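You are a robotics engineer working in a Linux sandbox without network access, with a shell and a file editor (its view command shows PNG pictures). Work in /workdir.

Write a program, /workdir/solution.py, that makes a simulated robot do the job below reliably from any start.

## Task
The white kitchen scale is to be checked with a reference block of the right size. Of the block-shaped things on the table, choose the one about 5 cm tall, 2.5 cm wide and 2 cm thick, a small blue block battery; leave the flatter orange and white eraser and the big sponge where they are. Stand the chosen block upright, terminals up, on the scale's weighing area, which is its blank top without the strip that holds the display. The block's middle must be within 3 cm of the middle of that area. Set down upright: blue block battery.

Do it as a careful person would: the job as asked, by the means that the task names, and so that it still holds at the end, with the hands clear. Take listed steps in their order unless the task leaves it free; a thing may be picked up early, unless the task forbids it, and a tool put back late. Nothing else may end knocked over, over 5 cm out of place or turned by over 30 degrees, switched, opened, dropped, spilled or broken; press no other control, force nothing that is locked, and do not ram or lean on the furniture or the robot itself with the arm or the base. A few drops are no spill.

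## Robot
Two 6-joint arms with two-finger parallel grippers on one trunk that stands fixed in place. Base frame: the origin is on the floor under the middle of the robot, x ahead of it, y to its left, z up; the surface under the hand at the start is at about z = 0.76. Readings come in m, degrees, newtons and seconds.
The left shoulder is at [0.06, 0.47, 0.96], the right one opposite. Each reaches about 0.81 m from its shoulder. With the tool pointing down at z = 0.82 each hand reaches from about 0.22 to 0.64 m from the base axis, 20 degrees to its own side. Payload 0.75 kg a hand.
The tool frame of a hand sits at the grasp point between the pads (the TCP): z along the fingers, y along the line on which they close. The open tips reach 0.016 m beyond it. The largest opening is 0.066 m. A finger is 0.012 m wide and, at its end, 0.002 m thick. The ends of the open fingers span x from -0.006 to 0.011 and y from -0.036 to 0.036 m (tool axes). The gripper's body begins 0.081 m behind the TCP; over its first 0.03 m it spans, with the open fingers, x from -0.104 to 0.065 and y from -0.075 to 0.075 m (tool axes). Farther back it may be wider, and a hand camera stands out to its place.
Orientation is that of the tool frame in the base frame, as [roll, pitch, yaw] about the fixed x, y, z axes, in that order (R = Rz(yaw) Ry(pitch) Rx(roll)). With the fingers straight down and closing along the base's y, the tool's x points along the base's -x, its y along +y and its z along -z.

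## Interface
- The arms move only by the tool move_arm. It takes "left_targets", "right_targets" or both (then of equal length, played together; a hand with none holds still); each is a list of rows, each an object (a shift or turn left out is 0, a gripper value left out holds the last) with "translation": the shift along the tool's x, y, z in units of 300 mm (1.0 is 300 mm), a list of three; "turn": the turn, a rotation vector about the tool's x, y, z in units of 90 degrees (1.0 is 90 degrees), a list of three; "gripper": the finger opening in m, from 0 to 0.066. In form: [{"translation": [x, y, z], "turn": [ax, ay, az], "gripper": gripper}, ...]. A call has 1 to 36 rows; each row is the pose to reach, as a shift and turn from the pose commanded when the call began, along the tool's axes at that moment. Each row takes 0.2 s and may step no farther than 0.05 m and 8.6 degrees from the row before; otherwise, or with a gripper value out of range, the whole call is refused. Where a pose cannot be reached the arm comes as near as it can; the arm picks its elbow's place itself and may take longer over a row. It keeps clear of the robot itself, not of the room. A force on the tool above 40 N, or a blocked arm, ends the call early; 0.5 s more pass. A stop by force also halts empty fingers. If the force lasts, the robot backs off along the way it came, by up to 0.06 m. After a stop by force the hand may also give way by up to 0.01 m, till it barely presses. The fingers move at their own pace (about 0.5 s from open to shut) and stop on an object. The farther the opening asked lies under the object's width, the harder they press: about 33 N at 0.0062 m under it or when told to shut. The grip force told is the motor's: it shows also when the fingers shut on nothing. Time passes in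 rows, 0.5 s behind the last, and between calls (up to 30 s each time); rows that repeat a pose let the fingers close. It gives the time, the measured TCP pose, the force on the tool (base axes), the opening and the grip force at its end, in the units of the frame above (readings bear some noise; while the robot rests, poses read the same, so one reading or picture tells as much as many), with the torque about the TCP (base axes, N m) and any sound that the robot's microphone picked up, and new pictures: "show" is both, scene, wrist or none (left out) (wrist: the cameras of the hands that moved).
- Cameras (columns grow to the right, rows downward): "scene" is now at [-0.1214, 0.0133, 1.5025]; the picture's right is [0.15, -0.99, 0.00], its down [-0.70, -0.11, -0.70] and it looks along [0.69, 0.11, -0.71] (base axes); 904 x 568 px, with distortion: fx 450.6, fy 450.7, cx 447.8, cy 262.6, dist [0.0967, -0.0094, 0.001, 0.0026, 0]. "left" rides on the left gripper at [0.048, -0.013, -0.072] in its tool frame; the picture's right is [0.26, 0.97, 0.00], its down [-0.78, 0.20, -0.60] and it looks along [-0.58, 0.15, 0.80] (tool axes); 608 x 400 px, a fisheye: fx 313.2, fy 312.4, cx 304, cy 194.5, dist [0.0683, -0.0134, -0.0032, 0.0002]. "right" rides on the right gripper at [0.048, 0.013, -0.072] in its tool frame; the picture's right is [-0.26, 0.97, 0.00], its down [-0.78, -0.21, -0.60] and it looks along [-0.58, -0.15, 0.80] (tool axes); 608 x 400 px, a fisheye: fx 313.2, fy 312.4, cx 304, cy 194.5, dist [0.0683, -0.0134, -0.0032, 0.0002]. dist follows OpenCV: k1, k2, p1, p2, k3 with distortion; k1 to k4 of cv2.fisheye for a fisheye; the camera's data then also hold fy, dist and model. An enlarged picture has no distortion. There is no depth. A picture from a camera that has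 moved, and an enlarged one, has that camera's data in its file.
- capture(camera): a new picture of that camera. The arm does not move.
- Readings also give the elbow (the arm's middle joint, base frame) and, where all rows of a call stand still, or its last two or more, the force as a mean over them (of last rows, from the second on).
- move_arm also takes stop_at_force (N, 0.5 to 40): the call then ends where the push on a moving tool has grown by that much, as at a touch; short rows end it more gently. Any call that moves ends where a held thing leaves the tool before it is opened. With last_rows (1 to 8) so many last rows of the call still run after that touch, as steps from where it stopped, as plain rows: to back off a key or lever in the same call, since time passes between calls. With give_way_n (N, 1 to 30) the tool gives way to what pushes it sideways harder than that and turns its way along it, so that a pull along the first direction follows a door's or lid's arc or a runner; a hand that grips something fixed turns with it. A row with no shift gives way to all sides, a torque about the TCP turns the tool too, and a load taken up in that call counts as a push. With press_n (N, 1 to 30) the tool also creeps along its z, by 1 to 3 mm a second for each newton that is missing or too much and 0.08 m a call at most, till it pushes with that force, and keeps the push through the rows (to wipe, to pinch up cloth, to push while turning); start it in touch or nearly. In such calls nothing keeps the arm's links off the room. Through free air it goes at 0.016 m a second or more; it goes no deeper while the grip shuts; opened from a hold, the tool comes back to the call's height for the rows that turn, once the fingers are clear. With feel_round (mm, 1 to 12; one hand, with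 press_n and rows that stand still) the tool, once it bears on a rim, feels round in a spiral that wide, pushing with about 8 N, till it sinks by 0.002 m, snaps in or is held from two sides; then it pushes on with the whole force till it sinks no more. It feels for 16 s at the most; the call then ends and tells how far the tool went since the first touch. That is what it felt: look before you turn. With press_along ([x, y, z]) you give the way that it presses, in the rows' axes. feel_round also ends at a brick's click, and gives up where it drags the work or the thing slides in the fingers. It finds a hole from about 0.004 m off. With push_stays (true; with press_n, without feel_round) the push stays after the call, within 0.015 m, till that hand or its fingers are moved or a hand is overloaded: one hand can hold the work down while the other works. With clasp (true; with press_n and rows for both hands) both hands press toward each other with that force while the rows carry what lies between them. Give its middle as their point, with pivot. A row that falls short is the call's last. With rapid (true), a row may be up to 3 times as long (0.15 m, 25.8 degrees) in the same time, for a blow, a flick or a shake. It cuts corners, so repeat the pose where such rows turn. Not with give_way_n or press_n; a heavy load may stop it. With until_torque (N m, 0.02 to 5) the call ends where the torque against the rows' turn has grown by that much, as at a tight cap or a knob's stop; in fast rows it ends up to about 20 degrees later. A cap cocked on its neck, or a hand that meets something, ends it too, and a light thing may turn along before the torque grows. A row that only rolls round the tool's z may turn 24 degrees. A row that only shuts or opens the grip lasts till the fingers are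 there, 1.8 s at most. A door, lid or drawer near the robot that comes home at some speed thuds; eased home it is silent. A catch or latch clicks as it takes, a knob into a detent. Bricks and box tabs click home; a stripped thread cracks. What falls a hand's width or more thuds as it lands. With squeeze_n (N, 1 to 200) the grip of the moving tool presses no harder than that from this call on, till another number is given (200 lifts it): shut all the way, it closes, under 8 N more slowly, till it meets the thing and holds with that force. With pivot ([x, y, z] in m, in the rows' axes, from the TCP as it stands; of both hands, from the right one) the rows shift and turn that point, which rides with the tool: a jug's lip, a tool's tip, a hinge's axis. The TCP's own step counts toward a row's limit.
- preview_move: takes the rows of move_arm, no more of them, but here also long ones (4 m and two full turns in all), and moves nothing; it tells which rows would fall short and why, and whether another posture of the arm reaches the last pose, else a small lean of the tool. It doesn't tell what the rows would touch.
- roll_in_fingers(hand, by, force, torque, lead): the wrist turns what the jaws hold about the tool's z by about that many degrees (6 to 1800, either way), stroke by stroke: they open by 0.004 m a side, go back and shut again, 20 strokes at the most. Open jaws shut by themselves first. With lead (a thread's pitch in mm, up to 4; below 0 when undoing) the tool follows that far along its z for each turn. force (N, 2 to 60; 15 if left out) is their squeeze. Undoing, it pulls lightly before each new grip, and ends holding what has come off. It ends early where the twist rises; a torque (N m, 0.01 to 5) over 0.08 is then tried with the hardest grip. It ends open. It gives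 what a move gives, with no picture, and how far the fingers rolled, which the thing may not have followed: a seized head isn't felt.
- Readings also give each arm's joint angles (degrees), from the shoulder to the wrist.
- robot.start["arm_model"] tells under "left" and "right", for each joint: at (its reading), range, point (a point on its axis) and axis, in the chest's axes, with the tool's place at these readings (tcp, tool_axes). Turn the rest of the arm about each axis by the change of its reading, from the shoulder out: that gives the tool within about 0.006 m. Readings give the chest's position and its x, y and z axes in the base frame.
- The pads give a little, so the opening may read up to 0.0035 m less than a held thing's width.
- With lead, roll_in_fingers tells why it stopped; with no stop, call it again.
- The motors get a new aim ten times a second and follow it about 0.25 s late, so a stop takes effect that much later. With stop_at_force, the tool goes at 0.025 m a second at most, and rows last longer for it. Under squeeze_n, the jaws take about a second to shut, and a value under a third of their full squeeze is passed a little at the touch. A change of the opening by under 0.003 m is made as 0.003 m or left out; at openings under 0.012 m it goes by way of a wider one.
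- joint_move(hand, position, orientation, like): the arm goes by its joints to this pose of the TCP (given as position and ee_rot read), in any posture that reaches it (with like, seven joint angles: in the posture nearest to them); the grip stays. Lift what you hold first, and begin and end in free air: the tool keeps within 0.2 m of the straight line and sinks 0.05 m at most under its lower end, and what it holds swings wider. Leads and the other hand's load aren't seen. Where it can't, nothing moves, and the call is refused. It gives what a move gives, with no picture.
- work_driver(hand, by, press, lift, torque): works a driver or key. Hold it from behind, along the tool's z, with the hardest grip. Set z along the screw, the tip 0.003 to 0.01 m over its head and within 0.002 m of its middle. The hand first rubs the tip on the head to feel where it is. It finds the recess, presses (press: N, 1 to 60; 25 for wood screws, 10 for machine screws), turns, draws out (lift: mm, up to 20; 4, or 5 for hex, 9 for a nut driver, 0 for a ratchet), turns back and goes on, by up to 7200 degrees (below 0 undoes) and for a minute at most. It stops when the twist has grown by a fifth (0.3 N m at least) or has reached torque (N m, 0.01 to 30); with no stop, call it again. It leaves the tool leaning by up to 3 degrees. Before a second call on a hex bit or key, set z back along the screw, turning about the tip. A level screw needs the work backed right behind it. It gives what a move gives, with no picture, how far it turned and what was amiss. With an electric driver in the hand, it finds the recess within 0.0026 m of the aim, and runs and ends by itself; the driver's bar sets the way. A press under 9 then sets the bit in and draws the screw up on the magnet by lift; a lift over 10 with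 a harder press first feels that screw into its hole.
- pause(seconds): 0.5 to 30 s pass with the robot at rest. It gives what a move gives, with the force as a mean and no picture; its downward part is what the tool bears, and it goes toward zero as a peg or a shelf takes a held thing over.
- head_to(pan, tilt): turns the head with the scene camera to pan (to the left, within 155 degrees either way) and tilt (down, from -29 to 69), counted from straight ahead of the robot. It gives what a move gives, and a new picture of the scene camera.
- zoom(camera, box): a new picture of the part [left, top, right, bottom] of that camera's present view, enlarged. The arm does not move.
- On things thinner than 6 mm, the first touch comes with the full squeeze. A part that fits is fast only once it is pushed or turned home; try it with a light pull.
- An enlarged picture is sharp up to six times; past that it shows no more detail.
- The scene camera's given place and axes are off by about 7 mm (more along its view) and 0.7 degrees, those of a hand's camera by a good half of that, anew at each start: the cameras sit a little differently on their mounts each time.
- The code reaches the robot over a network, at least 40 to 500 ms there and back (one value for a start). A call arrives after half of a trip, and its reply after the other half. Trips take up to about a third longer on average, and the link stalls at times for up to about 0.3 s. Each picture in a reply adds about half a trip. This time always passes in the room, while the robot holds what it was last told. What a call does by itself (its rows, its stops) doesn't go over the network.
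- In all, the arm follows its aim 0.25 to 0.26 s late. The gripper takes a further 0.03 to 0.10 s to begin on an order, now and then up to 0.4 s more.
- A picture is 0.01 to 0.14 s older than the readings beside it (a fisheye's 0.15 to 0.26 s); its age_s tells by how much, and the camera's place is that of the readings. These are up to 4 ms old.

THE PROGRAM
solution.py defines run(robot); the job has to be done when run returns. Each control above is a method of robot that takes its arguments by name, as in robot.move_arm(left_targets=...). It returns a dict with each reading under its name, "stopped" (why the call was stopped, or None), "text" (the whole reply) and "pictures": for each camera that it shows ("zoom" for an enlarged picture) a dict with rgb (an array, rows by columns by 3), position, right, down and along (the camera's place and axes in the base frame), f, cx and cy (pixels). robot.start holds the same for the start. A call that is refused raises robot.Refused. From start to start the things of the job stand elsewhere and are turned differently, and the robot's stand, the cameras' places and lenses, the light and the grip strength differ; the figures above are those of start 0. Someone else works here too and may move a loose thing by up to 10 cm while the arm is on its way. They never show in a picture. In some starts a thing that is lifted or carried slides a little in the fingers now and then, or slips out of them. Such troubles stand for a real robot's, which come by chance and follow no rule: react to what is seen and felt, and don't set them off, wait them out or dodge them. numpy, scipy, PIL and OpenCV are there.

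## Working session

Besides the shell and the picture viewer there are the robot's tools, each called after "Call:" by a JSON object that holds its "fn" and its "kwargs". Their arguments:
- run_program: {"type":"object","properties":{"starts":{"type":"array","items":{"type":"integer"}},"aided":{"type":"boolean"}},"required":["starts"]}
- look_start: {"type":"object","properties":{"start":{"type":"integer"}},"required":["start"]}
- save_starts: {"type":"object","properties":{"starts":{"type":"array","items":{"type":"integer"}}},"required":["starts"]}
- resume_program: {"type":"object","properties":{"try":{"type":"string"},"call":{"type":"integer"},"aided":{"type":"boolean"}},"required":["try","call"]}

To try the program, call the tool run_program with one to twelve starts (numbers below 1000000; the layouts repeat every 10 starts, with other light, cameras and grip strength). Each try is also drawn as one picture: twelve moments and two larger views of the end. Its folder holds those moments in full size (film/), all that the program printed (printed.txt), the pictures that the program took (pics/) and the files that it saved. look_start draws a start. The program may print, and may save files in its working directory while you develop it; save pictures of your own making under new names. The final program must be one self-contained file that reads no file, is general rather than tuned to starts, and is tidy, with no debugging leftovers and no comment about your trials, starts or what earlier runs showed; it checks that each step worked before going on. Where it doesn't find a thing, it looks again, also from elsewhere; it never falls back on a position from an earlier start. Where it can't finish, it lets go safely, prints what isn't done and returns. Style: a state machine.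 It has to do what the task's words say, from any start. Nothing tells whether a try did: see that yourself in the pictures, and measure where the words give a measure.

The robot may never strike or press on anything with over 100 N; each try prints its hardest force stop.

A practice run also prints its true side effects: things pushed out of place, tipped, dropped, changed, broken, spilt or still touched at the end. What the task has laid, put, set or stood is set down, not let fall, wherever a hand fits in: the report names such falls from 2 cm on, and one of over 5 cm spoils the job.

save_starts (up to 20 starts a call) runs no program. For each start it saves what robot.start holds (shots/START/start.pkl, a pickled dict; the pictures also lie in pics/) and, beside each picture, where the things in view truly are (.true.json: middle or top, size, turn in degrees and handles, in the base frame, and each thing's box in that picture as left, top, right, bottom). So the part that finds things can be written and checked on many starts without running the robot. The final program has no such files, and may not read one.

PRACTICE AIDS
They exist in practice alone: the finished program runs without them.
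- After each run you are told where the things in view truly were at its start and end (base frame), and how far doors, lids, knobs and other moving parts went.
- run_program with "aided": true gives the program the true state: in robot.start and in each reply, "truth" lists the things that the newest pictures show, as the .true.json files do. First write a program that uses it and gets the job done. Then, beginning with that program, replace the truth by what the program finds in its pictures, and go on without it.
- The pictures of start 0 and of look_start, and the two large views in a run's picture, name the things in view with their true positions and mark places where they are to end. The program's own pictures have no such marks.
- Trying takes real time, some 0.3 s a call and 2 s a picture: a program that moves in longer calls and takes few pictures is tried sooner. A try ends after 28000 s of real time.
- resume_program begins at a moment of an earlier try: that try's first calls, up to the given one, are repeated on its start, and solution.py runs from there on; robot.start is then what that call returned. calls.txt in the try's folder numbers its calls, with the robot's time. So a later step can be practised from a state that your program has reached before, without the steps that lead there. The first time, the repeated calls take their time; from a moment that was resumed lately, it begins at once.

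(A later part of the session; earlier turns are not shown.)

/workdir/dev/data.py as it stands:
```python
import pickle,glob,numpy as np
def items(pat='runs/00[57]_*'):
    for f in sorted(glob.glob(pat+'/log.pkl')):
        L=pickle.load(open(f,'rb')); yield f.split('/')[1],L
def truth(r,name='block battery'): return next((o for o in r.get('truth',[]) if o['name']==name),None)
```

```bash
cd /workdir; cat dev/src/c_find.py dev/src/d_arm.py
```

```text
FLIPS = [np.eye(3)] + [turn_about(axis, np.pi) for axis in range(3)]
RESTS = [np.eye(3), turn_about(0, -np.pi / 2), turn_about(1, np.pi / 2)]  # standing, lying flat, lying on edge


class TableGrid:
    """Square cells over the part of the table that the arms can reach."""
    CELL = 0.002
    CORNER = np.array([0.16, -0.56])
    SHAPE = (320, 560)

    @classmethod
    def points(cls, height):
        cells = np.moveaxis(np.indices(cls.SHAPE), 0, -1)
        return np.dstack([cls.CORNER + cls.CELL * cells, np.full(cls.SHAPE, TABLE_Z + height)])

    @classmethod
    def read(cls, image, points):
        cells = np.clip(np.rint((points[..., :2] - cls.CORNER) / cls.CELL).astype(int), 0, np.array(cls.SHAPE) - 1)
        return image[cells[..., 0], cells[..., 1]]

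    @classmethod
    def disc(cls, radius):
        return cv2.getStructuringElement(cv2.MORPH_ELLIPSE, (2 * round(radius / cls.CELL) + 1,) * 2)


def slid_to_height(pose, view, z):
    """The pose moved along its line of sight to the given height."""
    ray = pose.at - view.camera.at
    return pose.shifted(ray * (z - pose.at[2]) / ray[2])


def levelled(pose):
    return Pose(pose.at, turn_about(2, np.arctan2(pose.axes[1, 0], pose.axes[0, 0])))


def find_scale(view, known=None):
    """The pose of the scale's top plate, or None. A known pose settles at which end the display is."""
    points = TableGrid.points(SCALE_SIZE[2])[::2, ::2]
    white = np.nan_to_num(view.sample((view.white - 0.5) * (1 - view.dark), points))
    cells = np.moveaxis(np.mgrid[-40:41, -40:41], 0, -1) * 2 * TableGrid.CELL
    best = (-np.inf, None)
    for yaw in np.radians(np.arange(0, 180, 6)):
        axes = turn_about(2, yaw)
        beyond = (np.abs(cells @ axes[:2, :2]) - SCALE_SIZE[:2] / 2).max(-1)
        inside, ring = beyond < 0, (beyond > 0) & (beyond < 0.014)
        score = cv2.filter2D(white, -1, inside / inside.sum() - ring / ring.sum(), borderType=cv2.BORDER_CONSTANT)
        if score.max() > best[0]:
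            best = (score.max(), Pose(points.reshape(-1, 3)[score.argmax()] - UP * SCALE_PLATE / 2, axes))
    fit = PLATE.search(best[1], spread((0.008, 0.008, 0.006), (0.4, 0.4, 3)), view, view.white, 0.004)
    if best[0] < 0.3 or fit.matched * fit.seen < 0.45:
        return None
    scale = levelled(slid_to_height(fit.pose, view, best[1].at[2]))
    ends = [scale, Pose(scale.at, scale.axes @ FLIPS[3])]
    if known is not None:
        return max(ends, key=lambda end: end.axes[:, 0] @ known.axes[:, 0])
    strip = np.array([[x, y, SCALE_PLATE / 2] for x in np.linspace(-0.093, -0.079, 5)
                      for y in np.r_[np.linspace(-0.026, 0.026, 12), np.linspace(-0.061, -0.049, 5)]])
    return min(ends, key=lambda end: np.percentile(view.sample(view.light, end.place(strip)), 60))


def pan_middle(scale):
    return scale.at + PAN_OFFSET * scale.axes[:, 0] + UP * SCALE_PLATE / 2


class Relief:
    """How high the things on the table stand, apart from the battery."""
    LOW, TALL = 0.012, 0.033

    def __init__(self, view, scale):
        def footprint(mask, height, least):
            foot, top = (view.sample(mask.astype(np.float32), TableGrid.points(z)) > 0.5 for z in (0, height))
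            return cv2.morphologyEx((foot & top).astype(np.uint8), cv2.MORPH_OPEN, TableGrid.disc(least / 2))

        coloured = (view.tone < -0.55) | (view.cool < -0.55)
        _, labels, stats, _ = cv2.connectedComponentsWithStats(footprint(view.tone < -0.09, self.LOW, 0.012))
        small = (stats[labels, cv2.CC_STAT_AREA] * TableGrid.CELL ** 2 < 0.006) & (labels > 0)
        tall = cv2.morphologyEx(footprint(coloured, self.TALL, 0.012), cv2.MORPH_CLOSE, TableGrid.disc(0.02))
        tall = cv2.morphologyEx(tall, cv2.MORPH_OPEN, TableGrid.disc(0.012))
        self.others = np.max([0.002 * (labels > 0), self.LOW * (small | footprint(coloured, self.LOW, 0.012)),
                              self.TALL * tall], axis=0)
        self.put_scale(scale)

    def put_scale(self, scale):
        inside = (np.abs(scale.inverse().place(TableGrid.points(0))[..., :2]) < SCALE_SIZE[:2] / 2).all(-1)
        self.heights = np.maximum(self.others, SCALE_SIZE[2] * inside).astype(np.float32)
        self.near = cv2.dilate(self.heights, TableGrid.disc(0.004))
        self.wide = np.mean([cv2.dilate(self.heights, TableGrid.disc(r)) for r in (0.008, 0.012, 0.018)], axis=0)

    @staticmethod
    def room(points, heights):
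        """How far the points are above the things under them."""
        return points[..., 2] - TABLE_Z - TableGrid.read(heights, points)

    def support(self, point):
        """The height of the surface on which a small thing at this place rests."""
        height = float(TableGrid.read(self.heights, point))
        return 0.0 if np.isclose(height, self.LOW) else height


def rest_height(axes):
    """How high the battery's middle is over its lowest point."""
    return np.abs(axes[..., 2, :]) @ BATTERY_SIZE / 2


def mismatch(poses, view, spot):
    """For each pose, the area in which the picture round the spot differs from a battery with terminals and label."""
    sight = unit(spot - view.camera.at)
    across = unit(np.cross(sight, view.camera.axes[:, 1]))
    pace = 0.0008
    cells = np.moveaxis(np.mgrid[-46:47, -46:47], 0, -1) * pace
    points = spot + cells @ np.array([across, np.cross(sight, across)])
    tone = view.sample(view.tone, points).ravel()
    light = np.clip(100 * (np.nan_to_num(view.sample(view.light, points)) - 3.1), 0, 255).astype(np.uint8)
    speck = ramp(cv2.absdiff(light, cv2.medianBlur(light, 11)).ravel().astype(float), 6, 30)
    blue, pale = ramp(tone, 0.02, 0.11), ramp(tone, -0.01, -0.1)
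    half = BATTERY_SIZE / 2
    areas = []
    for pose in poses:
        eye = pose.inverse().place(view.camera.at[None])[0]
        rays = (points.reshape(-1, 3) - view.camera.at) @ pose.axes + 1e-9
        crossings = np.array([(-half - eye) / rays, (half - eye) / rays])
        enter, leave = crossings.min(0).max(-1), crossings.max(0).min(-1)
        body = enter < leave
        x, y, z = (eye + enter[:, None] * rays).T
        label = body & (y < 1e-6 - half[1])
        cost = np.where(body, 0.5 * (1 - blue) + 0.5 * pale, blue)
        cost = np.where(label & (np.abs(x) < 0.009) & (z > -0.016) & (z < 0.004), 0.25 - 0.5 * pale, cost)
        cost = np.where(label & (np.abs(x) < 0.0112) & (z > 0.0115) & (z < 0.0175), blue + 0.3 * (1 - pale), cost)
        for (middle, inner, outer), rise in product(((-0.00635, 0, 0.0028), (0.00635, 0.0026, 0.004)), (1, 2, 3)):
            depth = (half[2] + 0.001 * rise - eye[2]) / rays[:, 2]
            radius = norm(eye[:2] + depth[:, None] * rays[:, :2] - [middle, 0], axis=1)
            metal = (radius < outer) & (~body | (depth < enter))
            cost = np.where(metal, 0.3 - 1.5 * speck, cost)
            if rise == 3 and eye[2] > half[2]:
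                cost = np.where(metal & (radius > inner), 0.3 + 0.5 * blue - 1.5 * np.maximum(speck, pale * body), cost)
        areas.append(np.nansum(cost) * pace ** 2)
    return np.array(areas)


def blue_spots(view, count):
    """Places where the picture has a blue patch of about the battery's size, the best first."""
    points = TableGrid.points(0.02)
    blue = np.nan_to_num(view.sample(ramp(view.tone, 0.03, 0.13) * (1 - view.dark), points))
    blue = cv2.morphologyEx(cv2.morphologyEx(blue, cv2.MORPH_OPEN, TableGrid.disc(0.002)), cv2.MORPH_CLOSE, TableGrid.disc(0.008))
    score = cv2.GaussianBlur(blue, (0, 0), 0.011 / TableGrid.CELL) - cv2.GaussianBlur(blue, (0, 0), 0.03 / TableGrid.CELL)
    peaks = (score == cv2.dilate(score, TableGrid.disc(0.02))) & (score > 0.08)
    return points[peaks][np.argsort(-score[peaks])[:count]]


def fit_battery(view, spot, relief):
    """The battery's pose, if it is what the picture shows at the spot, in whichever way it rests; else None."""
    freedom = spread((0.012, 0.012, 0.004), (0.7, 0.7, 20))
    shifts = np.array(list(product(np.linspace(-0.016, 0.016, 9), np.linspace(-0.009, 0.009, 7), [0])))
    fits = []
    for rest, floor in product(RESTS, (0.0, SCALE_SIZE[2], Relief.TALL)):
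        middle = slid_to_height(Pose(spot, rest), view, TABLE_Z + floor + rest_height(rest)).at
        around = middle + 0.008 * np.r_[np.eye(3), -np.eye(3)]
        if min(abs(relief.support(point) - floor) for point in around) > 0.004:
            continue
        for yaw in np.radians(np.arange(0, 180, 18)):
            tried = Pose(middle + shifts, turn_about(2, np.full(len(shifts), yaw)) @ rest)
            prior = tried[BATTERY.contrast(tried, view, view.blue, 0.005).argmax()]
            fits.append((BATTERY.refine(prior, prior, freedom, view, view.blue, 0.004), middle[2]))
    fits = sorted((entry for entry in fits if entry[0].matched * entry[0].seen > 0.4), key=lambda entry: -entry[0].matched)[:10]
    if not fits:
        return None
    poses = [(Pose(fit.pose.at, fit.pose.axes @ flip), z) for (fit, z), flip in product(fits, FLIPS)]
    areas = mismatch([pose for pose, _ in poses], view, spot)
    pose, z = poses[areas.argmin()]
    return slid_to_height(pose, view, z) if areas.min() < 0.0006 else None


# ---------------------------------------------------------------- arms

class Link:
    """The robot, with its latest readings."""

    def __init__(self, robot):
        self.robot = robot
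        self.readings = robot.start

    def call(self, control, **arguments):
        reply = getattr(self.robot, control)(**arguments)
        if "left_position" in reply:
            self.readings = reply
        return reply


class Setback(Exception):
    """A step did not work out."""


class Arm:
    """One arm. Its six angles are waist, shoulder, elbow, forearm roll, wrist pitch and tool roll.

    The readings are off by small angles in each joint, which are learnt from sightings of the hand camera.
    Poses are true ones, as far as known; angles are as the motors read them.
    """
    JOINTS = [0, 1, 3, 4, 5, 6]

    def __init__(self, link, side):
        self.link, self.side = link, side
        start = link.robot.start
        model = start["arm_model"][side]
        points = np.array([*model["point"], model["tcp"]]) + start["chest position"]
        self.shoulder = points[1]
        self.upper, self.fore, self.hand = (norm(points[b] - points[a]) for a, b in ((1, 3), (3, 5), (5, 7)))
        mirror = np.sign(model["axis"][0][2])
        self.sign = np.array([mirror, 1, 1, mirror, 1, mirror])
        lean, slope = (np.arccos(unit(points[b] - points[a])[2]) for a, b in ((1, 3), (3, 5)))
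        self.zero = np.r_[0, np.radians(model["at"])[[1, 3]] - [lean, slope - lean], 0, 0, 0]
        self.limits = np.sort((np.radians(model["range"])[self.JOINTS].T - self.zero) * self.sign, axis=0)
        self.error = np.zeros(9)  # six joint offsets and a shift of the whole arm
        self.covariance = np.diag(np.r_[np.radians([1.2, 1, 1, 3, 2.5, 3]), 0.008, 0.008, 0.002] ** 2)
        self.calibrated = False
        # Command minus reading while a joint falls or rises; the shoulder's is per metre of reach.
        self.lag = np.radians([[-0.15, -5.7, -0.87, -0.23, -0.3, -0.15], [0.15, -0.7, 0.1, 0.23, 0.3, 0.15]])
        self.aim = None
        self.home = Pose(self.shoulder + [0.26, 0.05 * mirror, 0.07], turn_about(2, 0.2 * mirror) @ FLIPS[2])
        self.parked = False

    # Kinematics

    def forward(self, angles):
        waist, shoulder, elbow, roll, pitch, twist = np.moveaxis(angles, -1, 0)
        upper = turn_about(2, waist) @ turn_about(1, shoulder)
        fore = upper @ turn_about(1, elbow)
        tool = fore @ turn_about(2, roll) @ turn_about(1, pitch) @ turn_about(2, twist)
        return Pose(self.shoulder + self.upper * upper[..., 2] + self.fore * fore[..., 2] + self.hand * tool[..., 2], tool)

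    def reach_for(self, point, tip):
        """Waist, shoulder and elbow angles that bring a tip, given from the elbow in the forearm's axes, to the point."""
        x, y, z = np.moveaxis(point - self.shoulder, -1, 0)
        radius = np.sqrt(np.maximum(x * x + y * y - tip[..., 1] ** 2, 1e-6))
        length = np.hypot(tip[..., 0], tip[..., 2])
        bend = np.arccos(np.clip((radius ** 2 + z * z - self.upper ** 2 - length ** 2) / (2 * self.upper * length), -1, 1))
        shoulder = np.arctan2(radius, z) - np.arctan2(length * np.sin(bend), self.upper + length * np.cos(bend))
        return np.stack([np.arctan2(y, x) - np.arctan2(tip[..., 1], radius), shoulder,
                         bend - np.arctan2(tip[..., 0], tip[..., 2])], -1)

    def postures(self, pose):
        """The two sets of angles, with the wrist pitched either way, that give the pose."""
        arm = self.reach_for(pose.at - self.error[6:] - self.hand * pose.axes[..., 2], self.fore * UP)
        m = np.swapaxes(turn_about(2, arm[..., 0]) @ turn_about(1, arm[..., 1] + arm[..., 2]), -1, -2) @ pose.axes
        wrists = [np.stack([np.arctan2(way * m[..., 1, 2], way * m[..., 0, 2]), way * np.arccos(np.clip(m[..., 2, 2], -1, 1)),
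                            np.arctan2(way * m[..., 2, 1], -way * m[..., 2, 0])], -1) for way in (1, -1)]
        return np.array([np.concatenate([arm, wrist], -1) for wrist in wrists]) - self.error[:6]

    def pose_at(self, angles, error=None):
        error = self.error if error is None else error
        return self.forward(angles + error[:6]).shifted(error[6:])

    def leeway(self, angles):
        """For each joint, the angle left to its nearer limit; the elbow must also stay a little bent."""
        left = np.minimum(angles - self.limits[0], self.limits[1] - angles)
        left[..., 2] = np.minimum(left[..., 2], angles[..., 2] + self.error[2] - np.radians(6))
        return left

    # Readings

    @property
    def angles(self):
        return (np.radians(self.link.readings[self.side + "_joint angles"])[self.JOINTS] - self.zero) * self.sign

    @property
    def read_pose(self):
        readings = self.link.readings
        return Pose(np.array(readings[self.side + "_position"]),
                    Rotation.from_euler("xyz", readings[self.side + "_ee_rot"], degrees=True).as_matrix())

    @property
    def correction(self):
        return self.pose_at(self.angles) @ self.forward(self.angles).inverse()

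    @property
    def pose(self):
        return self.correction @ self.read_pose

    @property
    def gap(self):
        return self.link.readings[self.side + "_finger_gap"]

    def look(self):
        return View(self.link.call("capture", camera=self.side)["pictures"][self.side], self.correction)

    # Calibration

    def sensitivity(self, seen):
        """How a pose seen by the hand camera changes with each of the arm's errors."""
        relative = self.pose_at(self.angles).inverse() @ seen
        return np.array([seen.step_to(self.pose_at(self.angles, self.error + nudge) @ relative)
                         for nudge in 1e-5 * np.eye(9)]).T / 1e-5

    def doubt(self, seen, own):
        """The spread of a pose in the hand camera's picture, given the spread of the thing's own pose."""
        slope = self.sensitivity(seen)
        return np.linalg.cholesky(slope @ self.covariance @ slope.T + own @ own.T)

    def learn(self, fit, known):
        """Corrects the arm's errors by a sighting of a thing whose pose is known."""
        floor = spread(0.002, 0.4)
        noise = floor @ floor.T + np.linalg.inv(fit.information + np.eye(6))
        slope = self.sensitivity(fit.pose)
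        gain = self.covariance @ slope.T @ np.linalg.inv(slope @ self.covariance @ slope.T + noise)
        self.error = self.error + gain @ fit.pose.step_to(known)
        self.covariance = self.covariance - gain @ slope @ self.covariance

    # Motion

    def park(self):
        """Goes by the joints to the side of the table, out of the scene camera's view."""
        if not self.parked:
            like = np.insert(np.degrees(self.postures(self.home)[0] * self.sign + self.zero), 2, 0)
            reply = self.link.call("joint_move", hand=self.side, position=self.home.at.tolist(), like=like.tolist(),
                                   orientation=Rotation.from_matrix(self.home.axes).as_euler("xyz", degrees=True).tolist())
            self.aim = self.read_pose if reply["stopped"] else self.home
            self.parked = not reply["stopped"]

    def lag_scale(self, angles):
        reach = self.upper * np.sin(angles[1]) + self.fore * np.sin(angles[1] + angles[2])
        return np.array([1, max(reach, 0.2), 1, 1, 1, 1])

    def nearest(self, pose, angles):
        return min(self.postures(pose), key=lambda posture: norm(posture - angles))

    def line(self, angles, goal, pace=0.012):
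        """Angles along the straight way from the given ones to the goal."""
        start = self.pose_at(angles)
        step = start.step_to(goal)
        count = int(max(norm(step[:3]) / pace, norm(step[3:]) / np.radians(4))) + 1
        path = [angles]
        for share in np.linspace(0, 1, count + 1)[1:]:
            path.append(self.nearest(start.moved(share * step), path[-1]))
        return np.array(path[1:])

    def sweep(self, start, goal, pace):
        """Angles along an even turn of the joints, with the tool's height changing evenly, too."""
        ends = self.pose_at(np.array([start, goal])).at
        count = int(max(norm(ends[1] - ends[0]) / pace, np.abs(goal - start).max() / np.radians(5))) + 1
        path = np.linspace(start, goal, count + 1) + self.error[:6]
        points = self.forward(path).at
        points[:, 2] = np.linspace(points[0, 2], points[-1, 2], count + 1)
        hand = (turn_about(2, path[:, 3]) @ turn_about(1, path[:, 4]))[..., 2]
        path[:, :3] = self.reach_for(points, self.fore * UP + self.hand * hand)
        return path[1:] - self.error[:6]

    def follow(self, path, opening=None, free=True):
        """Drives along the angles, leading each joint by its lag. In free air the lags are updated from the outcome."""
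        if self.leeway(path).min() < -np.radians(1):
            raise Setback("the way is out of the arm's reach")
        self.parked = False
        last = self.angles
        lead = self.nearest(self.aim.shifted(self.error[6:]), last) + self.error[:6] - last
        travelled = np.zeros(6)
        poses = [self.aim]
        for angles in path:
            change = np.where(np.abs(angles - last) > np.radians(0.08), angles - last, 0)
            lead = np.where(change == 0, lead, np.where(change > 0, self.lag[1], self.lag[0]) * self.lag_scale(angles))
            travelled = np.where(change * travelled < 0, change, travelled + change)
            last = last + change
            command = np.clip(last + lead, *self.limits)
            origin = poses[-1]
            step = origin.step_to(self.forward(command))
            count = int(max(norm(step[:3]) / 0.045, norm(step[3:]) / np.radians(8))) + 1
            poses += [origin.moved(share * step) for share in np.linspace(0, 1, count + 1)[1:]]
        self.send(poses[1:] + poses[-1:] * free, opening)
        seen = (command - self.angles) / self.lag_scale(command)
        if free and np.abs(seen).max() < np.radians(8):
            for joint in np.flatnonzero(np.abs(travelled) > np.radians(1)):
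                way = int(travelled[joint] > 0)
                self.lag[way, joint] += 0.5 * (seen[joint] - self.lag[way, joint])

    def send(self, poses, opening):
        grip = {} if opening is None else {"gripper": float(opening)}
        for first in range(0, len(poses), 36):
            part = poses[first:first + 36]
            rows = [{"translation": (row.at / 0.3).tolist(), "turn": (as_vector(row.axes) / (np.pi / 2)).tolist(), **grip}
                    for row in (self.aim.inverse() @ pose for pose in part)]
            reply = self.link.call("move_arm", **{self.side + "_targets": rows})
            self.aim = self.read_pose if reply["stopped"] else part[-1]
            if reply["stopped"]:
                raise Setback(reply["stopped"])

    def glide(self, goal, opening=None, free=True):
        self.follow(self.line(self.angles, goal), opening, free)

    def relax(self):
        """Takes back what the command lies beyond the hand, so that the hand stays but no longer presses."""
        self.send([self.forward(self.angles + self.lag.mean(0) * self.lag_scale(self.angles))], None)

    def set_fingers(self, opening):
        self.send([self.aim] * 2, opening)
```

```bash
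cd /workdir; cat dev/src/e_plan.py dev/src/f_job.py
```

```text
# ---------------------------------------------------------------- planning

FULL_OPENING = 0.066
STANDOFF = 0.07  # how far behind a grasp the hand stops for its first look
BATTERY_CORNERS = np.array(list(product((-0.5, 0.5), repeat=3))) * BATTERY_SIZE


def hand_outline():
    """Points on the hand in the tool's axes, how each moves with the opening, and the room that each should have."""
    fingers = [(x, side * y, z, side, 0.002 if z > 0 else 0.004)
               for z, half, outer in ((0.016, 0.007, 0.003), (0.0, 0.011, 0.009), (-0.02, 0.018, 0.018),
                                      (-0.04, 0.025, 0.027), (-0.06, 0.03, 0.027))
               for x, y, side in product((-half, half), (0, outer), (-1, 1))]
    rail = product((-0.037, 0.03), np.linspace(-0.075, 0.075, 7), (-0.072, -0.1))
    camera = [(x, y, z) for (x, z), y in product(((0.053, -0.072), (0.065, -0.083), (0.065, -0.11)), (-0.034, 0, 0.034))]
    mount = [(x, y, z) for (x, z), y in product(((-0.07, -0.085), (-0.104, -0.1), (-0.115, -0.12)), (-0.028, 0, 0.028))]
    table = np.array(fingers + [(*point, 0, 0.008) for point in (*rail, *camera, *mount)])
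    return table[:, :3], table[:, 3:4] * [0, 0.5, 0], table[:, 4]


HAND_POINTS, HAND_SPREAD, HAND_MARGINS = hand_outline()


def hand_points(opening):
    return HAND_POINTS + np.asarray(opening)[..., None, None] * HAND_SPREAD


def grasp_table():
    """Ways to hold the battery, as poses of the tool in its axes, with a cost that favours deep grips on wide faces."""
    grasps, costs = [], []
    for closing, way, angle, depth in product(range(3), (1, -1), np.radians(np.arange(0, 360, 7.5)), (0, 0.005, 0.01, 0.014)):
        y, a, b = np.roll(np.eye(3), -closing, axis=0)
        z = np.cos(angle) * a + np.sin(angle) * b
        for along in (0.0,) if closing == 2 else (0.003, 0.01):
            grasps.append(Pose(along * UP - depth * z, np.column_stack([np.cross(way * y, z), way * y, z])))
            costs.append((0.2, 0.0, 1.5)[closing] + 50 * depth + 20 * along)
    return Pose.stack(grasps), np.array(costs)


GRASPS, GRASP_COSTS = grasp_table()


def grip_width(grasp):
    return np.abs(grasp.axes[..., 1]) @ (BATTERY_SIZE + 0.003 * UP)


def crowding(tools, opening, relief):
    """The cost of the hand's nearness to the table and the things on it, at the poses and on the way in."""
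    touch = near = 0
    for distance in (0, 0.02, 0.04):
        points = tools.backed(distance).place(hand_points(opening))
        touch = np.maximum(touch, (HAND_MARGINS - relief.room(points, relief.near)).max(-1))
        near = np.maximum(near, (2 * HAND_MARGINS - relief.room(points, relief.wide)).max(-1))
    through_table = tools.place(hand_points(opening))[..., 2].min(-1) < TABLE_Z + 0.0005
    return np.where(through_table, np.inf, 3 * ramp(touch, 0, 0.004) + 300 * touch + 60 * near)


def widest_opening(tool, width, relief):
    """The widest opening at which the fingers come no nearer to other things than they must."""
    openings = np.minimum(width + np.array([0.036, 0.028, 0.02, 0.014]), FULL_OPENING)
    return float(openings[np.argmin(crowding(tool, openings, relief) + [0, 0.1, 0.3, 1.0])])


def route(arm, start, goal, points, relief, margin, pace):
    """Angles that lead up, across and down to the goal, just high enough to keep the points clear; None if out of reach."""
    def raised(angles):
        pose = arm.pose_at(angles)
        return np.r_[[angles], arm.line(angles, pose.shifted(UP * max(height - pose.at[2], 0)), min(pace, 0.02))]

    height = arm.pose_at(np.array([start, goal])).at[:, 2].min()
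    for _ in range(6):
        up, down = raised(start), raised(goal)[::-1]
        across = arm.sweep(up[-1], down[0], pace)
        lack = margin - relief.room(arm.pose_at(np.r_[up[-1:], across]).place(points), relief.wide).min()
        if lack < 0.001:
            path = np.r_[up[1:], across, down[1:]]
            smooth = np.abs(np.diff(path, axis=0)).max() < np.radians(30)
            return path if smooth and (arm.leeway(path) > np.minimum(arm.leeway(start), 0) - 0.005).all() else None
        height += lack
    return None


class Planner:
    """Chooses arm, grasp and the place to set down: the weighing area, or a stop from which that can be reached."""
    EASY = 4.0  # a direct transfer up to this cost is taken without looking for stops
    STOP = 1.0  # the cost of setting down on the way
    HOPELESS = 40.0

    def __init__(self, arms, relief, scale, battery):
        self.arms, self.relief, self.scale, self.battery = arms, relief, scale, battery
        self.stops = None

    def efforts(self, arm, places, grasps):
        """For each place and grasp, the cost of the hand's being there, and the arm's best angles for it."""
        tools = places[:, None] @ grasps[None]
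        costs, angles = np.full(tools.at.shape[:2], np.inf), np.zeros(tools.at.shape[:2] + (6,))
        index = np.nonzero((tools.axes[..., 2, 2] < -0.45) & (np.abs(tools.axes[..., 2, 1]) < 0.5))
        tools = tools[index]
        postures = arm.postures(Pose.stack([tools.shifted(-0.008 * UP), tools.shifted(0.035 * UP), tools.backed(STANDOFF)]))
        leeway = np.degrees(arm.leeway(postures)).min(1)
        pitch, roll = np.degrees(np.abs(postures[..., 4])).min(1), np.degrees(np.ptp(postures[..., 3], axis=1))
        strain = ((ramp(leeway / [5, 3, 12, 25, 12, 25], 1, 0) ** 2).sum(-1) + 2 * ramp(pitch, 22, 8) + roll / 60
                  + 0.1 * np.abs(postures[:, 0, :, 3]) + ramp(tools.axes[:, 2, 2], -0.72, -0.45))
        strain[(leeway.min(-1) < 0) | (pitch < 8) | (roll > 45)] = np.inf
        cost = strain.min(0)
        able = np.isfinite(cost)
        cost[able] += crowding(tools[able], np.minimum(grip_width(grasps)[index[1][able]] + 0.02, FULL_OPENING), self.relief)
        costs[index], angles[index] = cost, postures[strain.argmin(0), 0, np.arange(len(cost))]
        return costs, angles

    @staticmethod
    def resting(spots, rests, turns):
        return Pose.stack([Pose(spot + UP * rest_height(rest), turn_about(2, yaw) @ rest)
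                           for spot, rest, yaw in product(spots, rests, np.linspace(0, 2 * np.pi, turns, endpoint=False))])

    def free_spots(self):
        """A few clear, level places on the table, the nearest to the battery first."""
        clear = cv2.distanceTransform((self.relief.heights == 0).astype(np.uint8), cv2.DIST_L2, 5) * TableGrid.CELL
        points = TableGrid.points(0)
        cost = norm(points - self.battery.at, axis=-1) - 3 * np.minimum(clear, 0.07)
        cost[(clear < 0.04) | (np.abs(points[..., 0] - 0.42) > 0.12) | (np.abs(points[..., 1]) > 0.36)] = np.inf
        spots = []
        while len(spots) < 4 and np.isfinite(cost).any():
            spots.append(points.reshape(-1, 3)[cost.argmin()])
            cost[norm(points - spots[-1], axis=-1) < 0.09] = np.inf
        return spots

    def goals(self, with_stops):
        """Places to set the battery down at, and for each the cost of the work that would be left."""
        finals = self.resting([pan_middle(self.scale)], RESTS[:1], 36)
        if not with_stops:
            return finals, np.zeros(36)
        if self.stops is None:
            rests = [RESTS[0], RESTS[1], RESTS[1] @ FLIPS[3], RESTS[2], RESTS[2] @ FLIPS[3]]
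            rests = [rest for rest in rests if abs(rest[2, 0]) < 0.5 or rest[2] @ self.battery.axes[2] > 0.7]
            places = self.resting(self.free_spots() + [pan_middle(self.scale)], rests, 12)
            left = np.full(len(places.at), self.HOPELESS / 2)
            for arm in self.arms:
                ending = GRASP_COSTS + self.efforts(arm, finals, GRASPS)[0].min(0)
                useful = np.isfinite(ending)
                left = np.minimum(left, (self.efforts(arm, places, GRASPS[useful])[0] + ending[useful]).min(1, initial=np.inf))
            self.stops = places, left + self.STOP + 2 * norm(places.at - self.battery.at, axis=-1)
        places, left = self.stops
        return Pose(np.r_[finals.at, places.at], np.r_[finals.axes, places.axes]), np.r_[np.zeros(36), left]

    def carries(self, arm, grasps, starts, with_stops):
        places, left = self.goals(with_stops)
        costs, ends = self.efforts(arm, places, grasps)
        return costs + left[:, None] + 0.15 * np.abs(ends - starts)[..., 3:].sum(-1), ends, places

    def carry_route(self, arm, grasp, start, goal):
        points = np.r_[hand_points(grip_width(grasp)), grasp.inverse().place(BATTERY_CORNERS)]
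        hover = arm.nearest(arm.pose_at(goal).shifted(0.024 * UP), goal)
        return route(arm, start, hover, points, self.relief, 0.014, 0.02)

    def pick(self, failures):
        """The arm, the grasp and the arm's angles for it, or None. Hand poses that failed before cost more."""
        for with_stops in (False, True):
            options = []
            for arm in self.arms:
                (here,), (starts,) = self.efforts(arm, self.battery[None], GRASPS)
                able = np.flatnonzero(np.isfinite(here))
                costs, ends, _ = self.carries(arm, GRASPS[able], starts[able], with_stops)
                total = here[able] + GRASP_COSTS[able] + costs.min(0) + 0.2 * (not arm.calibrated)
                for failed in failures:
                    total += 2 * ramp(((self.battery @ GRASPS[able]).axes * failed.axes).sum((1, 2)), 2.6, 3)
                options += [(total[k], arm, GRASPS[able[k]], starts[able[k]], ends[costs[:, k].argmin(), k])
                            for k in np.argsort(total)[:30]]
            for cost, arm, grasp, start, end in sorted(options, key=lambda option: option[0]):
                if cost < (self.HOPELESS if with_stops else self.EASY) and self.carry_route(arm, grasp, start, end) is not None:
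                    return arm, grasp, start
        return None

    def place(self, arm, grasp):
        """Where to set down the battery that the arm holds, and the angles that lead to just above there; or None."""
        for with_stops in (False, True):
            costs, ends, places = self.carries(arm, grasp[None], arm.angles, with_stops)
            for k in np.argsort(costs[:, 0])[:20]:
                if costs[k, 0] < (self.HOPELESS if with_stops else self.EASY):
                    path = self.carry_route(arm, grasp, arm.angles, ends[k, 0])
                    if path is not None:
                        return places[k], path
        return None


# ---------------------------------------------------------------- the job

def angle_between(a, b):
    return np.degrees(np.arccos(np.clip(unit(a) @ unit(b), -1, 1)))


def squared_up(held):
    """The battery's pose in the tool's axes once the fingers have pressed two of its faces flat."""
    axis = held.axes[:, np.argmax(np.abs(held.axes[1]))]
    turn = np.cross(axis * np.sign(axis[1]), [0, 1, 0])
    return Pose(held.at, as_matrix(turn) @ held.axes)


class Job:
    """The state machine. Each state is a method that does one step, checks it and returns the next state."""
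    HEAD_POSES = [(0, 50), (25, 45), (-25, 45), (0, 65)]
    ON_TARGET = 0.02
    MAX_PICKS = 12
    MAX_SETBACKS = 12

    def __init__(self, robot):
        self.link = Link(robot)
        self.arms = [Arm(self.link, "left"), Arm(self.link, "right")]
        self.scene = self.scale = self.relief = self.planner = None
        self.battery = None  # as last found
        self.sighted = None  # as the working hand's camera has it
        self.suspects = []  # places where the battery may be
        self.grasp = self.posture = self.goal = None
        self.held = None  # the battery in the tool's axes, while it is in the hand
        self.at_grip = None  # takes the held battery from how it looks to how it is
        self.failures = []
        self.picks = self.setbacks = 0
        self.trouble = None

    def run(self):
        state = self.survey
        while state is not None:
            try:
                state = state()
            except (Setback, self.link.robot.Refused) as trouble:
                self.trouble = f"{state.__name__}: {trouble}"
                self.setbacks += 1
                print("Setback in", self.trouble)
                state = None if state == self.give_up else self.recover if self.setbacks < self.MAX_SETBACKS else self.give_up

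    # Looking

    def enlarge(self, point, half_height):
        """An enlarged scene picture that reaches so far above and below the point."""
        rows, columns = self.scene.light.shape
        middle = self.scene.project(point)
        half = half_height * self.scene.picture["f"] / norm(point - self.scene.camera.at) * np.array([columns / rows, 1])
        half = np.minimum(half, [columns / 2, rows / 2])
        middle = np.clip(middle, half, [columns, rows] - half)
        box = np.rint(np.r_[middle - half, middle + half]).astype(int).tolist()
        return View(self.link.call("zoom", camera="scene", box=box)["pictures"]["zoom"])

    def check_scale(self):
        """Looks at the scale again; tells whether it has been moved."""
        scale = find_scale(self.enlarge(self.scale.at, 0.22), self.scale)
        if scale is None or norm(self.scale.step_to(scale) * [1, 1, 1, 0.1, 0.1, 0.1]) < 0.006:
            return False
        self.scale = scale
        self.relief.put_scale(scale)
        self.planner = Planner(self.arms, self.relief, scale, self.battery)
        return True

    def battery_in(self, view, spots):
        """The battery at one of the spots of a scene picture, each looked at closely, or None."""
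        for spot in spots:
            battery = fit_battery(self.enlarge(spot, 0.07), spot, self.relief)
            if battery is not None:
                return battery
            self.suspects.append(spot)
        return None

    def look_down(self, arm, point):
        """Takes the empty hand to where its camera overlooks the point; returns the picture."""
        heading = turn_about(2, np.arctan2(*(point - arm.shoulder)[1::-1]))
        for tilt, back, height in ((20, 0.18, 0.21), (35, 0.22, 0.16), (5, 0.08, 0.2)):
            tool = Pose(point + heading @ [-back, 0, height], heading @ turn_about(1, np.radians(180 - tilt)))
            posture = min(arm.postures(tool), key=lambda angles: abs(angles[3]))
            if arm.leeway(posture).min() > np.radians(3):
                self.travel(arm, posture)
                return arm.look()
        return None

    def sight_battery(self, own_spread):
        """Fits the battery, as it stands or lies, to a new picture of the working hand's camera."""
        view = self.arm.look()
        fit = BATTERY.search(self.sighted, own_spread, view, view.blue, 0.003)
        if fit.seen < 0.55 or fit.matched < 0.55:
            raise Setback("the hand camera does not see the battery where it was")
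        self.sighted = fit.pose
        return view

    def sight_held(self):
        """Checks the grip and measures how the battery has slid in it."""
        if not self.gripping():
            raise Setback("the battery has left the fingers")
        view, tool = self.arm.look(), self.arm.pose
        expected = tool @ self.held @ self.at_grip.inverse()
        for wider in (1, 2.5):
            freedom = spread((0.003 * wider, 0.001, 0.003 * wider), (1, 6 * wider, 1), tool.axes)
            fit = BATTERY.search(expected, freedom, view, view.blue, 0.003)
            if fit.seen * fit.matched > 0.5:
                self.held = squared_up(tool.inverse() @ fit.pose @ self.at_grip)
                return

    # Moving

    def gripping(self):
        return self.held is not None and abs(self.arm.gap - grip_width(self.held.inverse())) < 0.005

    def travel(self, arm, posture):
        path = route(arm, arm.angles, posture, hand_points(FULL_OPENING), self.relief, 0.07, 0.035)
        if path is None:
            raise Setback(f"the {arm.side} hand finds no way")
        arm.follow(path, FULL_OPENING)

    def park(self, arm):
        if not arm.parked and arm.pose.at[2] < TABLE_Z + 0.2 and self.relief is not None:
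            self.travel(arm, arm.postures(arm.home)[0])
        arm.park()

    def lower_to_touch(self, tool):
        """Sinks in small steps toward the pose and past it, until the hand stops following."""
        arm = self.arm
        arm.glide(tool.shifted(0.012 * UP))
        height = arm.pose.at[2]
        while height > tool.at[2] - 0.025:
            before = arm.pose.at[2]
            height -= 0.003
            arm.glide(Pose(np.r_[tool.at[:2], height], tool.axes), free=False)
            if arm.pose.at[2] - height > 0.004 and before - arm.pose.at[2] < 0.0012:
                arm.relax()
                return
        raise Setback("the battery met no surface")

    def let_go(self):
        opening = widest_opening(self.arm.pose, self.arm.gap, self.relief)
        self.arm.set_fingers(opening)
        if self.arm.gap < opening - 0.008:
            raise Setback("the fingers did not open")
        self.held = None

    # States

    def survey(self):
        """Finds the scale, the other things and the battery with the scene camera."""
        for arm in self.arms:
            self.park(arm)
        self.suspects = [] if self.battery is None else [self.battery.at]
        self.scale = self.battery = None
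        for pan, tilt in self.HEAD_POSES:
            self.scene = View(self.link.call("head_to", pan=pan, tilt=tilt)["pictures"]["scene"])
            middle = self.enlarge(np.array([0.45, 0.0, TABLE_Z]), 0.3)
            for view in (middle, self.scene):
                if self.scale is None:
                    self.scale = find_scale(view)
                    if self.scale is None:
                        continue
                    self.relief = Relief(view, self.scale)
                self.battery = self.battery_in(view, blue_spots(view, 3))
                if self.battery is not None:
                    return self.judge
        if self.scale is None:
            raise Setback("the scale is not to be seen")
        return self.search

    def search(self):
        """Looks for the battery with the hand cameras."""
        sweep = [np.array([x, y, TABLE_Z]) for y in (0.15, -0.1, 0.35, -0.35) for x in (0.5, 0.33)]
        for point in self.suspects[:3] + sweep:
            arm = min(self.arms, key=lambda arm: norm(point - arm.shoulder))
            self.take_arm(arm)
            view = self.look_down(arm, point)
            for spot in [] if view is None else blue_spots(view, 3):
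                self.battery = fit_battery(view, spot, self.relief)
                if self.battery is not None:
                    return self.judge
        raise Setback("the battery is not to be seen")

    def judge(self):
        """Ends the job if the battery stands, terminals up, in the middle of the weighing area."""
        off = norm((self.battery.at - pan_middle(self.scale))[:2])
        if off < self.ON_TARGET and angle_between(self.battery.axes[:, 2], UP) < 10:
            for arm in self.arms:
                self.park(arm)
            print(f"Done: the battery stands on the scale, {off * 1000:.0f} mm from the middle of the weighing area.")
            return None
        return self.plan

    def plan(self):
        """Chooses the arm and the grasp."""
        self.picks += 1
        self.planner = Planner(self.arms, self.relief, self.scale, self.battery)
        choice = self.planner.pick(self.failures) if self.picks <= self.MAX_PICKS else None
        if choice is None:
            self.trouble = "no way was found to get the battery onto the scale"
            return self.give_up
        arm, self.grasp, self.posture = choice
        self.take_arm(arm)
        return self.approach

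    def take_arm(self, arm):
        """Parks the other arm. At an arm's first use, its errors are learnt by a look at the scale."""
        self.arm = arm
        for other in self.arms:
            if other is not arm:
                self.park(other)
        if arm.calibrated:
            return
        view = self.look_down(arm, self.scale.at)
        if view is None:
            return
        if self.check_scale():
            raise Setback("the scale has been moved")
        fit = PLATE.search(self.scale, arm.doubt(self.scale, spread(0.003, 0.5)), view, view.white, 0.006)
        if fit.seen * fit.matched > 0.45:
            arm.learn(fit, self.scale)
            arm.calibrated = True

    def approach(self):
        """Brings the open hand behind the battery and lines it up by the hand camera."""
        arm = self.arm
        self.failures.append(self.battery @ self.grasp)
        self.travel(arm, arm.nearest((self.battery @ self.grasp).backed(STANDOFF), self.posture))
        self.sighted = self.battery
        view = self.sight_battery(arm.doubt(self.battery, spread(0.007, (1, 1, 4))))
        areas = mismatch([Pose(self.sighted.at, self.sighted.axes @ flip) for flip in FLIPS], view, self.sighted.at)
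        if min(areas[1:3]) < min(areas[0], areas[3]) - 0.00004:
            self.battery = Pose(self.battery.at, self.battery.axes @ FLIPS[areas.argmin()])
            self.failures.pop()
            return self.judge
        for _ in range(3):
            arm.glide((self.sighted @ self.grasp).backed(0.048))
            self.sight_battery(spread(0.003, (0.7, 0.7, 2)))
            if norm(arm.pose.at - (self.sighted @ self.grasp).backed(0.048).at) < 0.004:
                return self.grip
        raise Setback("the hand does not come into line with the battery")

    def grip(self):
        """Moves in round the battery and shuts the fingers."""
        arm = self.arm
        arm.set_fingers(widest_opening(self.battery @ self.grasp, grip_width(self.grasp), self.relief))
        for _ in range(3):
            arm.glide(self.sighted @ self.grasp)
            self.sight_battery(spread(0.002, (0.5, 0.5, 1.5)))
            off = np.abs((arm.pose.inverse() @ self.sighted @ self.grasp).at)
            if off.max() < 0.003:
                break
        if off.max() > 0.008:
            raise Setback("the battery is not between the fingers")
        arm.set_fingers(0.0)
        view, tool = arm.look(), arm.pose
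        self.held = squared_up(tool.inverse() @ self.sighted)
        if not self.gripping():
            raise Setback("the fingers have not shut on the battery")
        fit = BATTERY.search(tool @ self.held, spread((0.002, 0.003, 0.002), (1.5, 3, 1.5), tool.axes), view, view.blue, 0.003)
        looks = tool.inverse() @ fit.pose if fit.seen * fit.matched > 0.5 else self.held
        self.held = Pose(looks.at, self.held.axes)
        self.at_grip = looks.inverse() @ self.held
        self.failures.pop()
        return self.carry

    def carry(self):
        """Carries the battery to just above the place where it is to be set down."""
        for _ in range(3):
            choice = self.planner.place(self.arm, self.held.inverse())
            if choice is None:
                return self.put_back
            self.goal, path = choice
            self.arm.follow(path)
            before = self.held
            self.sight_held()
            slide = before.step_to(self.held)
            if not self.check_scale() and norm(slide[:3]) < 0.006 and norm(slide[3:]) < np.radians(6):
                break
        return self.set_down

    def set_down(self):
        """Lowers the battery till it touches, and lets go if it then rests as it should."""
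        for _ in range(3):
            self.lower_to_touch(self.goal @ self.held.inverse())
            self.sight_held()
            if angle_between((self.arm.pose @ self.held).axes[2], self.goal.axes[2]) < 7:
                break
            self.arm.glide(self.arm.pose.shifted(0.014 * UP))
        else:
            return self.put_back
        self.let_go()
        self.battery = self.goal
        return self.withdraw

    def put_back(self):
        """Sets the battery down right under the hand."""
        battery = self.arm.pose @ self.held
        drop = self.relief.room(battery.place(BATTERY_CORNERS), self.relief.heights).min()
        self.lower_to_touch(self.arm.pose.shifted(-drop * UP))
        self.let_go()
        self.battery = battery
        return self.withdraw

    def withdraw(self):
        """Draws the empty hand back along its fingers, clear of the battery."""
        arm = self.arm
        if arm.pose.at[2] < TABLE_Z + 0.1:
            arm.glide(arm.pose.backed(0.055).shifted(0.008 * UP))
        return self.survey

    def recover(self):
        """After a setback: goes on with the battery if it is still in the hand, else starts afresh."""
        if self.gripping():
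            return self.carry
        if self.held is not None and self.arm.gap > 0.01:
            return self.put_back
        self.held = None
        return self.withdraw

    def give_up(self):
        print("Not done: the battery has not been stood on the scale's weighing area;", self.trouble)
        if self.held is not None and self.arm.gap > 0.01:
            self.put_back()
        self.withdraw()
        for arm in self.arms:
            self.park(arm)
        return None


def run(robot):
    Job(robot).run()
```

```bash
cd /workdir; cat dev/src/z_dev.py dev/build.sh dev/lib.py; cat dev/t8.py
```

```text
# ================================================================ DEV ONLY
import pickle, builtins, traceback, time
np.set_printoptions(precision=1, suppress=True, linewidth=200)
LOG = []
FITS = []
_OUT = open('out.txt', 'w')
def dprint(*a): builtins.print(*a, file=_OUT, flush=True)
def print(*a): builtins.print(*a); dprint('>>', *a)
TAG = ['']
TRUTH = {}
def _note(r):
    for o in r.get('truth', []): TRUTH[o['name']] = o
_call = Link.call
def _logged(self, control, **kw):
    r = _call(self, control, **kw); LOG.append((control, TAG[0], kw, r)); _note(r); return r
Link.call = _logged
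def _tb():
    b = TRUTH.get('block battery')
    return b and f"T{b['centre']} y{b['yaw']} t{b['tilt']}"
def _p(p): return 'None' if p is None else f"{np.round(p.at*1e3).astype(int).tolist()} x{np.degrees(np.arctan2(p.axes[1,0],p.axes[0,0])):.0f} z{np.round(p.axes[:,2],2).tolist()}"
def _wrap_state(name):
    fn = getattr(Job, name)
    def state(self):
        TAG[0] = name; t = time.process_time()
        try: return fn(self)
        finally:
            a = self.arm
            dprint(f"[{name}] t={self.link.readings['time_s']} cpu={time.process_time()-t:.1f} {a.side} q={np.degrees(a.angles).round().astype(int).tolist()} gap={a.gap} bat={_p(self.battery)} {_tb()}")
            if name == 'survey': dprint('   scale', _p(self.scale), TRUTH.get('kitchen scale', {}).get('centre'))
            if name == 'plan' and self.grasp is not None:
                tl = self.battery @ self.grasp
                dprint(f"   tilt {np.degrees(np.arccos(-tl.axes[2,2])):.0f} {'cam' if tl.axes[2,0]<0 else 'mount'}-low w {grip_width(self.grasp)*1e3:.0f} at {self.grasp.at*1e3} err {np.degrees(a.error[:6])} {a.error[6:]*1e3}")
            if name == 'carry': dprint('   goal', _p(self.goal))
    state.__name__ = name
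    setattr(Job, name, state)
for _n in 'survey search judge plan approach grip carry set_down put_back withdraw recover give_up'.split(): _wrap_state(_n)
_search = Block.search
def _s(self, prior, freedom, view, image, width):
    f = _search(self, prior, freedom, view, image, width); s = prior.step_to(f.pose)
    kind = 'bat' if self is BATTERY else 'plate'
    FITS.append((TAG[0], kind, next(k for k in range(len(LOG)-1, -1, -1) if any(p is view.picture for p in LOG[k][3].get('pictures', {}).values())), view.camera.at, view.camera.axes, prior.at, prior.axes, f.pose.at, f.pose.axes, f.seen, f.matched))
    if view.picture.get('model') == 'fisheye':
        dprint(f"     fit {kind} d={s[:3]*1e3} {np.degrees(s[3:])} seen {f.seen:.2f} m {f.matched:.2f} -> {_p(f.pose)} {_tb() if kind=='bat' else ''}")
    return f
Block.search = _s
_follow = Arm.follow
def _f(self, path, opening=None, free=True):
    try: _follow(self, path, opening, free)
    finally:
        e = self.pose_at(path[-1]).step_to(self.pose)
        dprint(f"     move n={len(path)} z={self.pose.at[2]*1e3:.1f} e={e[:3]*1e3} dq={np.degrees(self.angles-path[-1])}" + ('' if free else ' slow'))
Arm.follow = _f
_mm = mismatch
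def mismatch(poses, view, spot):
    a = _mm(poses, view, spot); b = poses[a.argmin()]
    alt = min((x for x, p in zip(a, poses) if p.axes[:, 2] @ b.axes[:, 2] < 0.7), default=0)
    dprint(f"     mismatch {a.min()*1e6:.0f} alt {alt*1e6:.0f}", a*1e6 if len(a) == 4 else ''); return a
def prepare(job): pass
#EXTRA
def run(robot):
    LOG.append(('start', '', {}, robot.start)); _note(robot.start)
    job = Job(robot)
    try:
        prepare(job)
        job.run()
    except Exception:
        dprint(traceback.format_exc()); raise
    finally:
        for a in job.arms: dprint(a.side, 'lag', np.round(np.degrees(a.lag), 2).tolist())
        pickle.dump(LOG, open('log.pkl', 'wb')); pickle.dump(FITS, open('fits.pkl', 'wb'))
#!/bin/bash
# build.sh final | dev [extra.py]
cd /workdir
cat dev/src/[a-y]_*.py > solution.py
if [ "$1" != final ]; then
python3 - "$2" <<'P'
import sys
s=open('dev/src/z_dev.py').read()
if sys.argv[1]: s=s.replace('#EXTRA',open(sys.argv[1]).read())
open('solution.py','a').write(s)
P
fi
python3 -m py_compile solution.py && wc -l solution.py
import sys,glob,pickle,time
sys.path.insert(0,'/workdir/dev')
from data import items,truth
from sheet import sheet
exec(''.join(open(f).read() for f in sorted(glob.glob('/workdir/dev/src/[a-y]_*.py'))))
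np.set_printoptions(precision=1,suppress=True,linewidth=200)
def draw(view,block,poses,crop=None,size=360):
    im=view.picture['rgb'].copy(); S=3
    im=cv2.resize(im,None,fx=S,fy=S,interpolation=cv2.INTER_CUBIC); allp=[]
    for pose,col in zip(poses,[(255,255,0),(255,0,0),(0,255,0)]):
        P,n,w=block.outline(pose,view); px=(view.project(P[w>0])+.5)*S; allp.append(px)
        for u,v in px:
            if abs(u)<1e4 and abs(v)<1e4: cv2.circle(im,(int(u),int(v)),2,col,-1)
    if crop:
        px=allp[0]; c=(px.min(0)+px.max(0))/2; h=np.ptp(px,axis=0).max()*crop/2
        im=cv2.warpAffine(im,np.array([[1,0,h-c[0]],[0,1,h-c[1]]]),(int(2*h),int(2*h)))
    return im
def true_upright(b): return Pose(np.array([*b['centre'][:2],b['centre'][2]-0.024+BATTERY_SIZE[2]/2]),turn_about(2,np.radians(b['yaw'])))
def true_scale(L):
    s=next(truth(r,'kitchen scale pan') for m,t,kw,r in L if truth(r,'kitchen scale pan'))
    R=turn_about(2,np.radians(s['yaw']+90)); return Pose(np.r_[s['top'][:2],0.778-SCALE_PLATE/2]-R[:,0]*0.018,R)
exec(open('/workdir/dev/lib.py').read())
class Rb: pass
def desc(arm,tool,q):
    z=tool.axes[:,2]; return f"{arm.side} tilt {np.degrees(np.arccos(-z[2])):.0f} {'cam' if tool.axes[2,0]<0 else 'mount'}-low q {np.degrees(q).round()} z {tool.at[2]:.3f}"
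for name,L in items('runs/007_start*'):
  rb=Rb(); rb.start=L[0][3]; lk=Link(rb); arms=[Arm(lk,'left'),Arm(lk,'right')]
  r=[r for m,t,kw,r in L if t=='survey'][0]; v=View(r['pictures']['scene']); sc=find_scale(v); rel=Relief(v,sc)
  z=View([r for m,t,kw,r in L if t=='bat'][0]['pictures']['zoom']); bat=fit_battery(z,blue_spots(z,1)[0],rel)
  cases=[bat]
  if name[4:] in sys.argv[1:]: cases+=[Pose(np.r_[bat.at[:2],TABLE_Z+.0085],turn_about(2,np.radians(a-90))@RESTS[1]) for a in range(0,360,30)]+[Pose(bat.at,bat.axes@FLIPS[1])]
  for b in cases:
    t0=time.time(); pl=Planner(arms,rel,sc,b); o=pl.pick([])
    head=f"{name[4:]} dir {np.degrees(np.arctan2(b.axes[1,2],b.axes[0,2])):.0f} up {b.axes[2,2]:.0f} {time.time()-t0:.1f}s"
    if o is None: print(head,'NONE'); continue
    arm,g,q=o; q=arm.nearest(b@g,q)
    lk.readings=dict(lk.readings); lk.readings[arm.side+'_joint angles']=np.insert(np.degrees(q*arm.sign+arm.zero),2,0)
    goal,path=pl.place(arm,g); P=arm.pose_at(path)
    print(head,desc(arm,b@g,q),f'w {grip_width(g)*1e3:.0f} op {widest_opening(b@g,grip_width(g),rel)*1e3:.0f} ->',goal.at.round(2).tolist(),f'up {goal.axes[2,2]:.0f}',desc(arm,goal@g,path[-1])[5:],f'top {P.at[:,2].max():.3f} n {len(path)}')
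```

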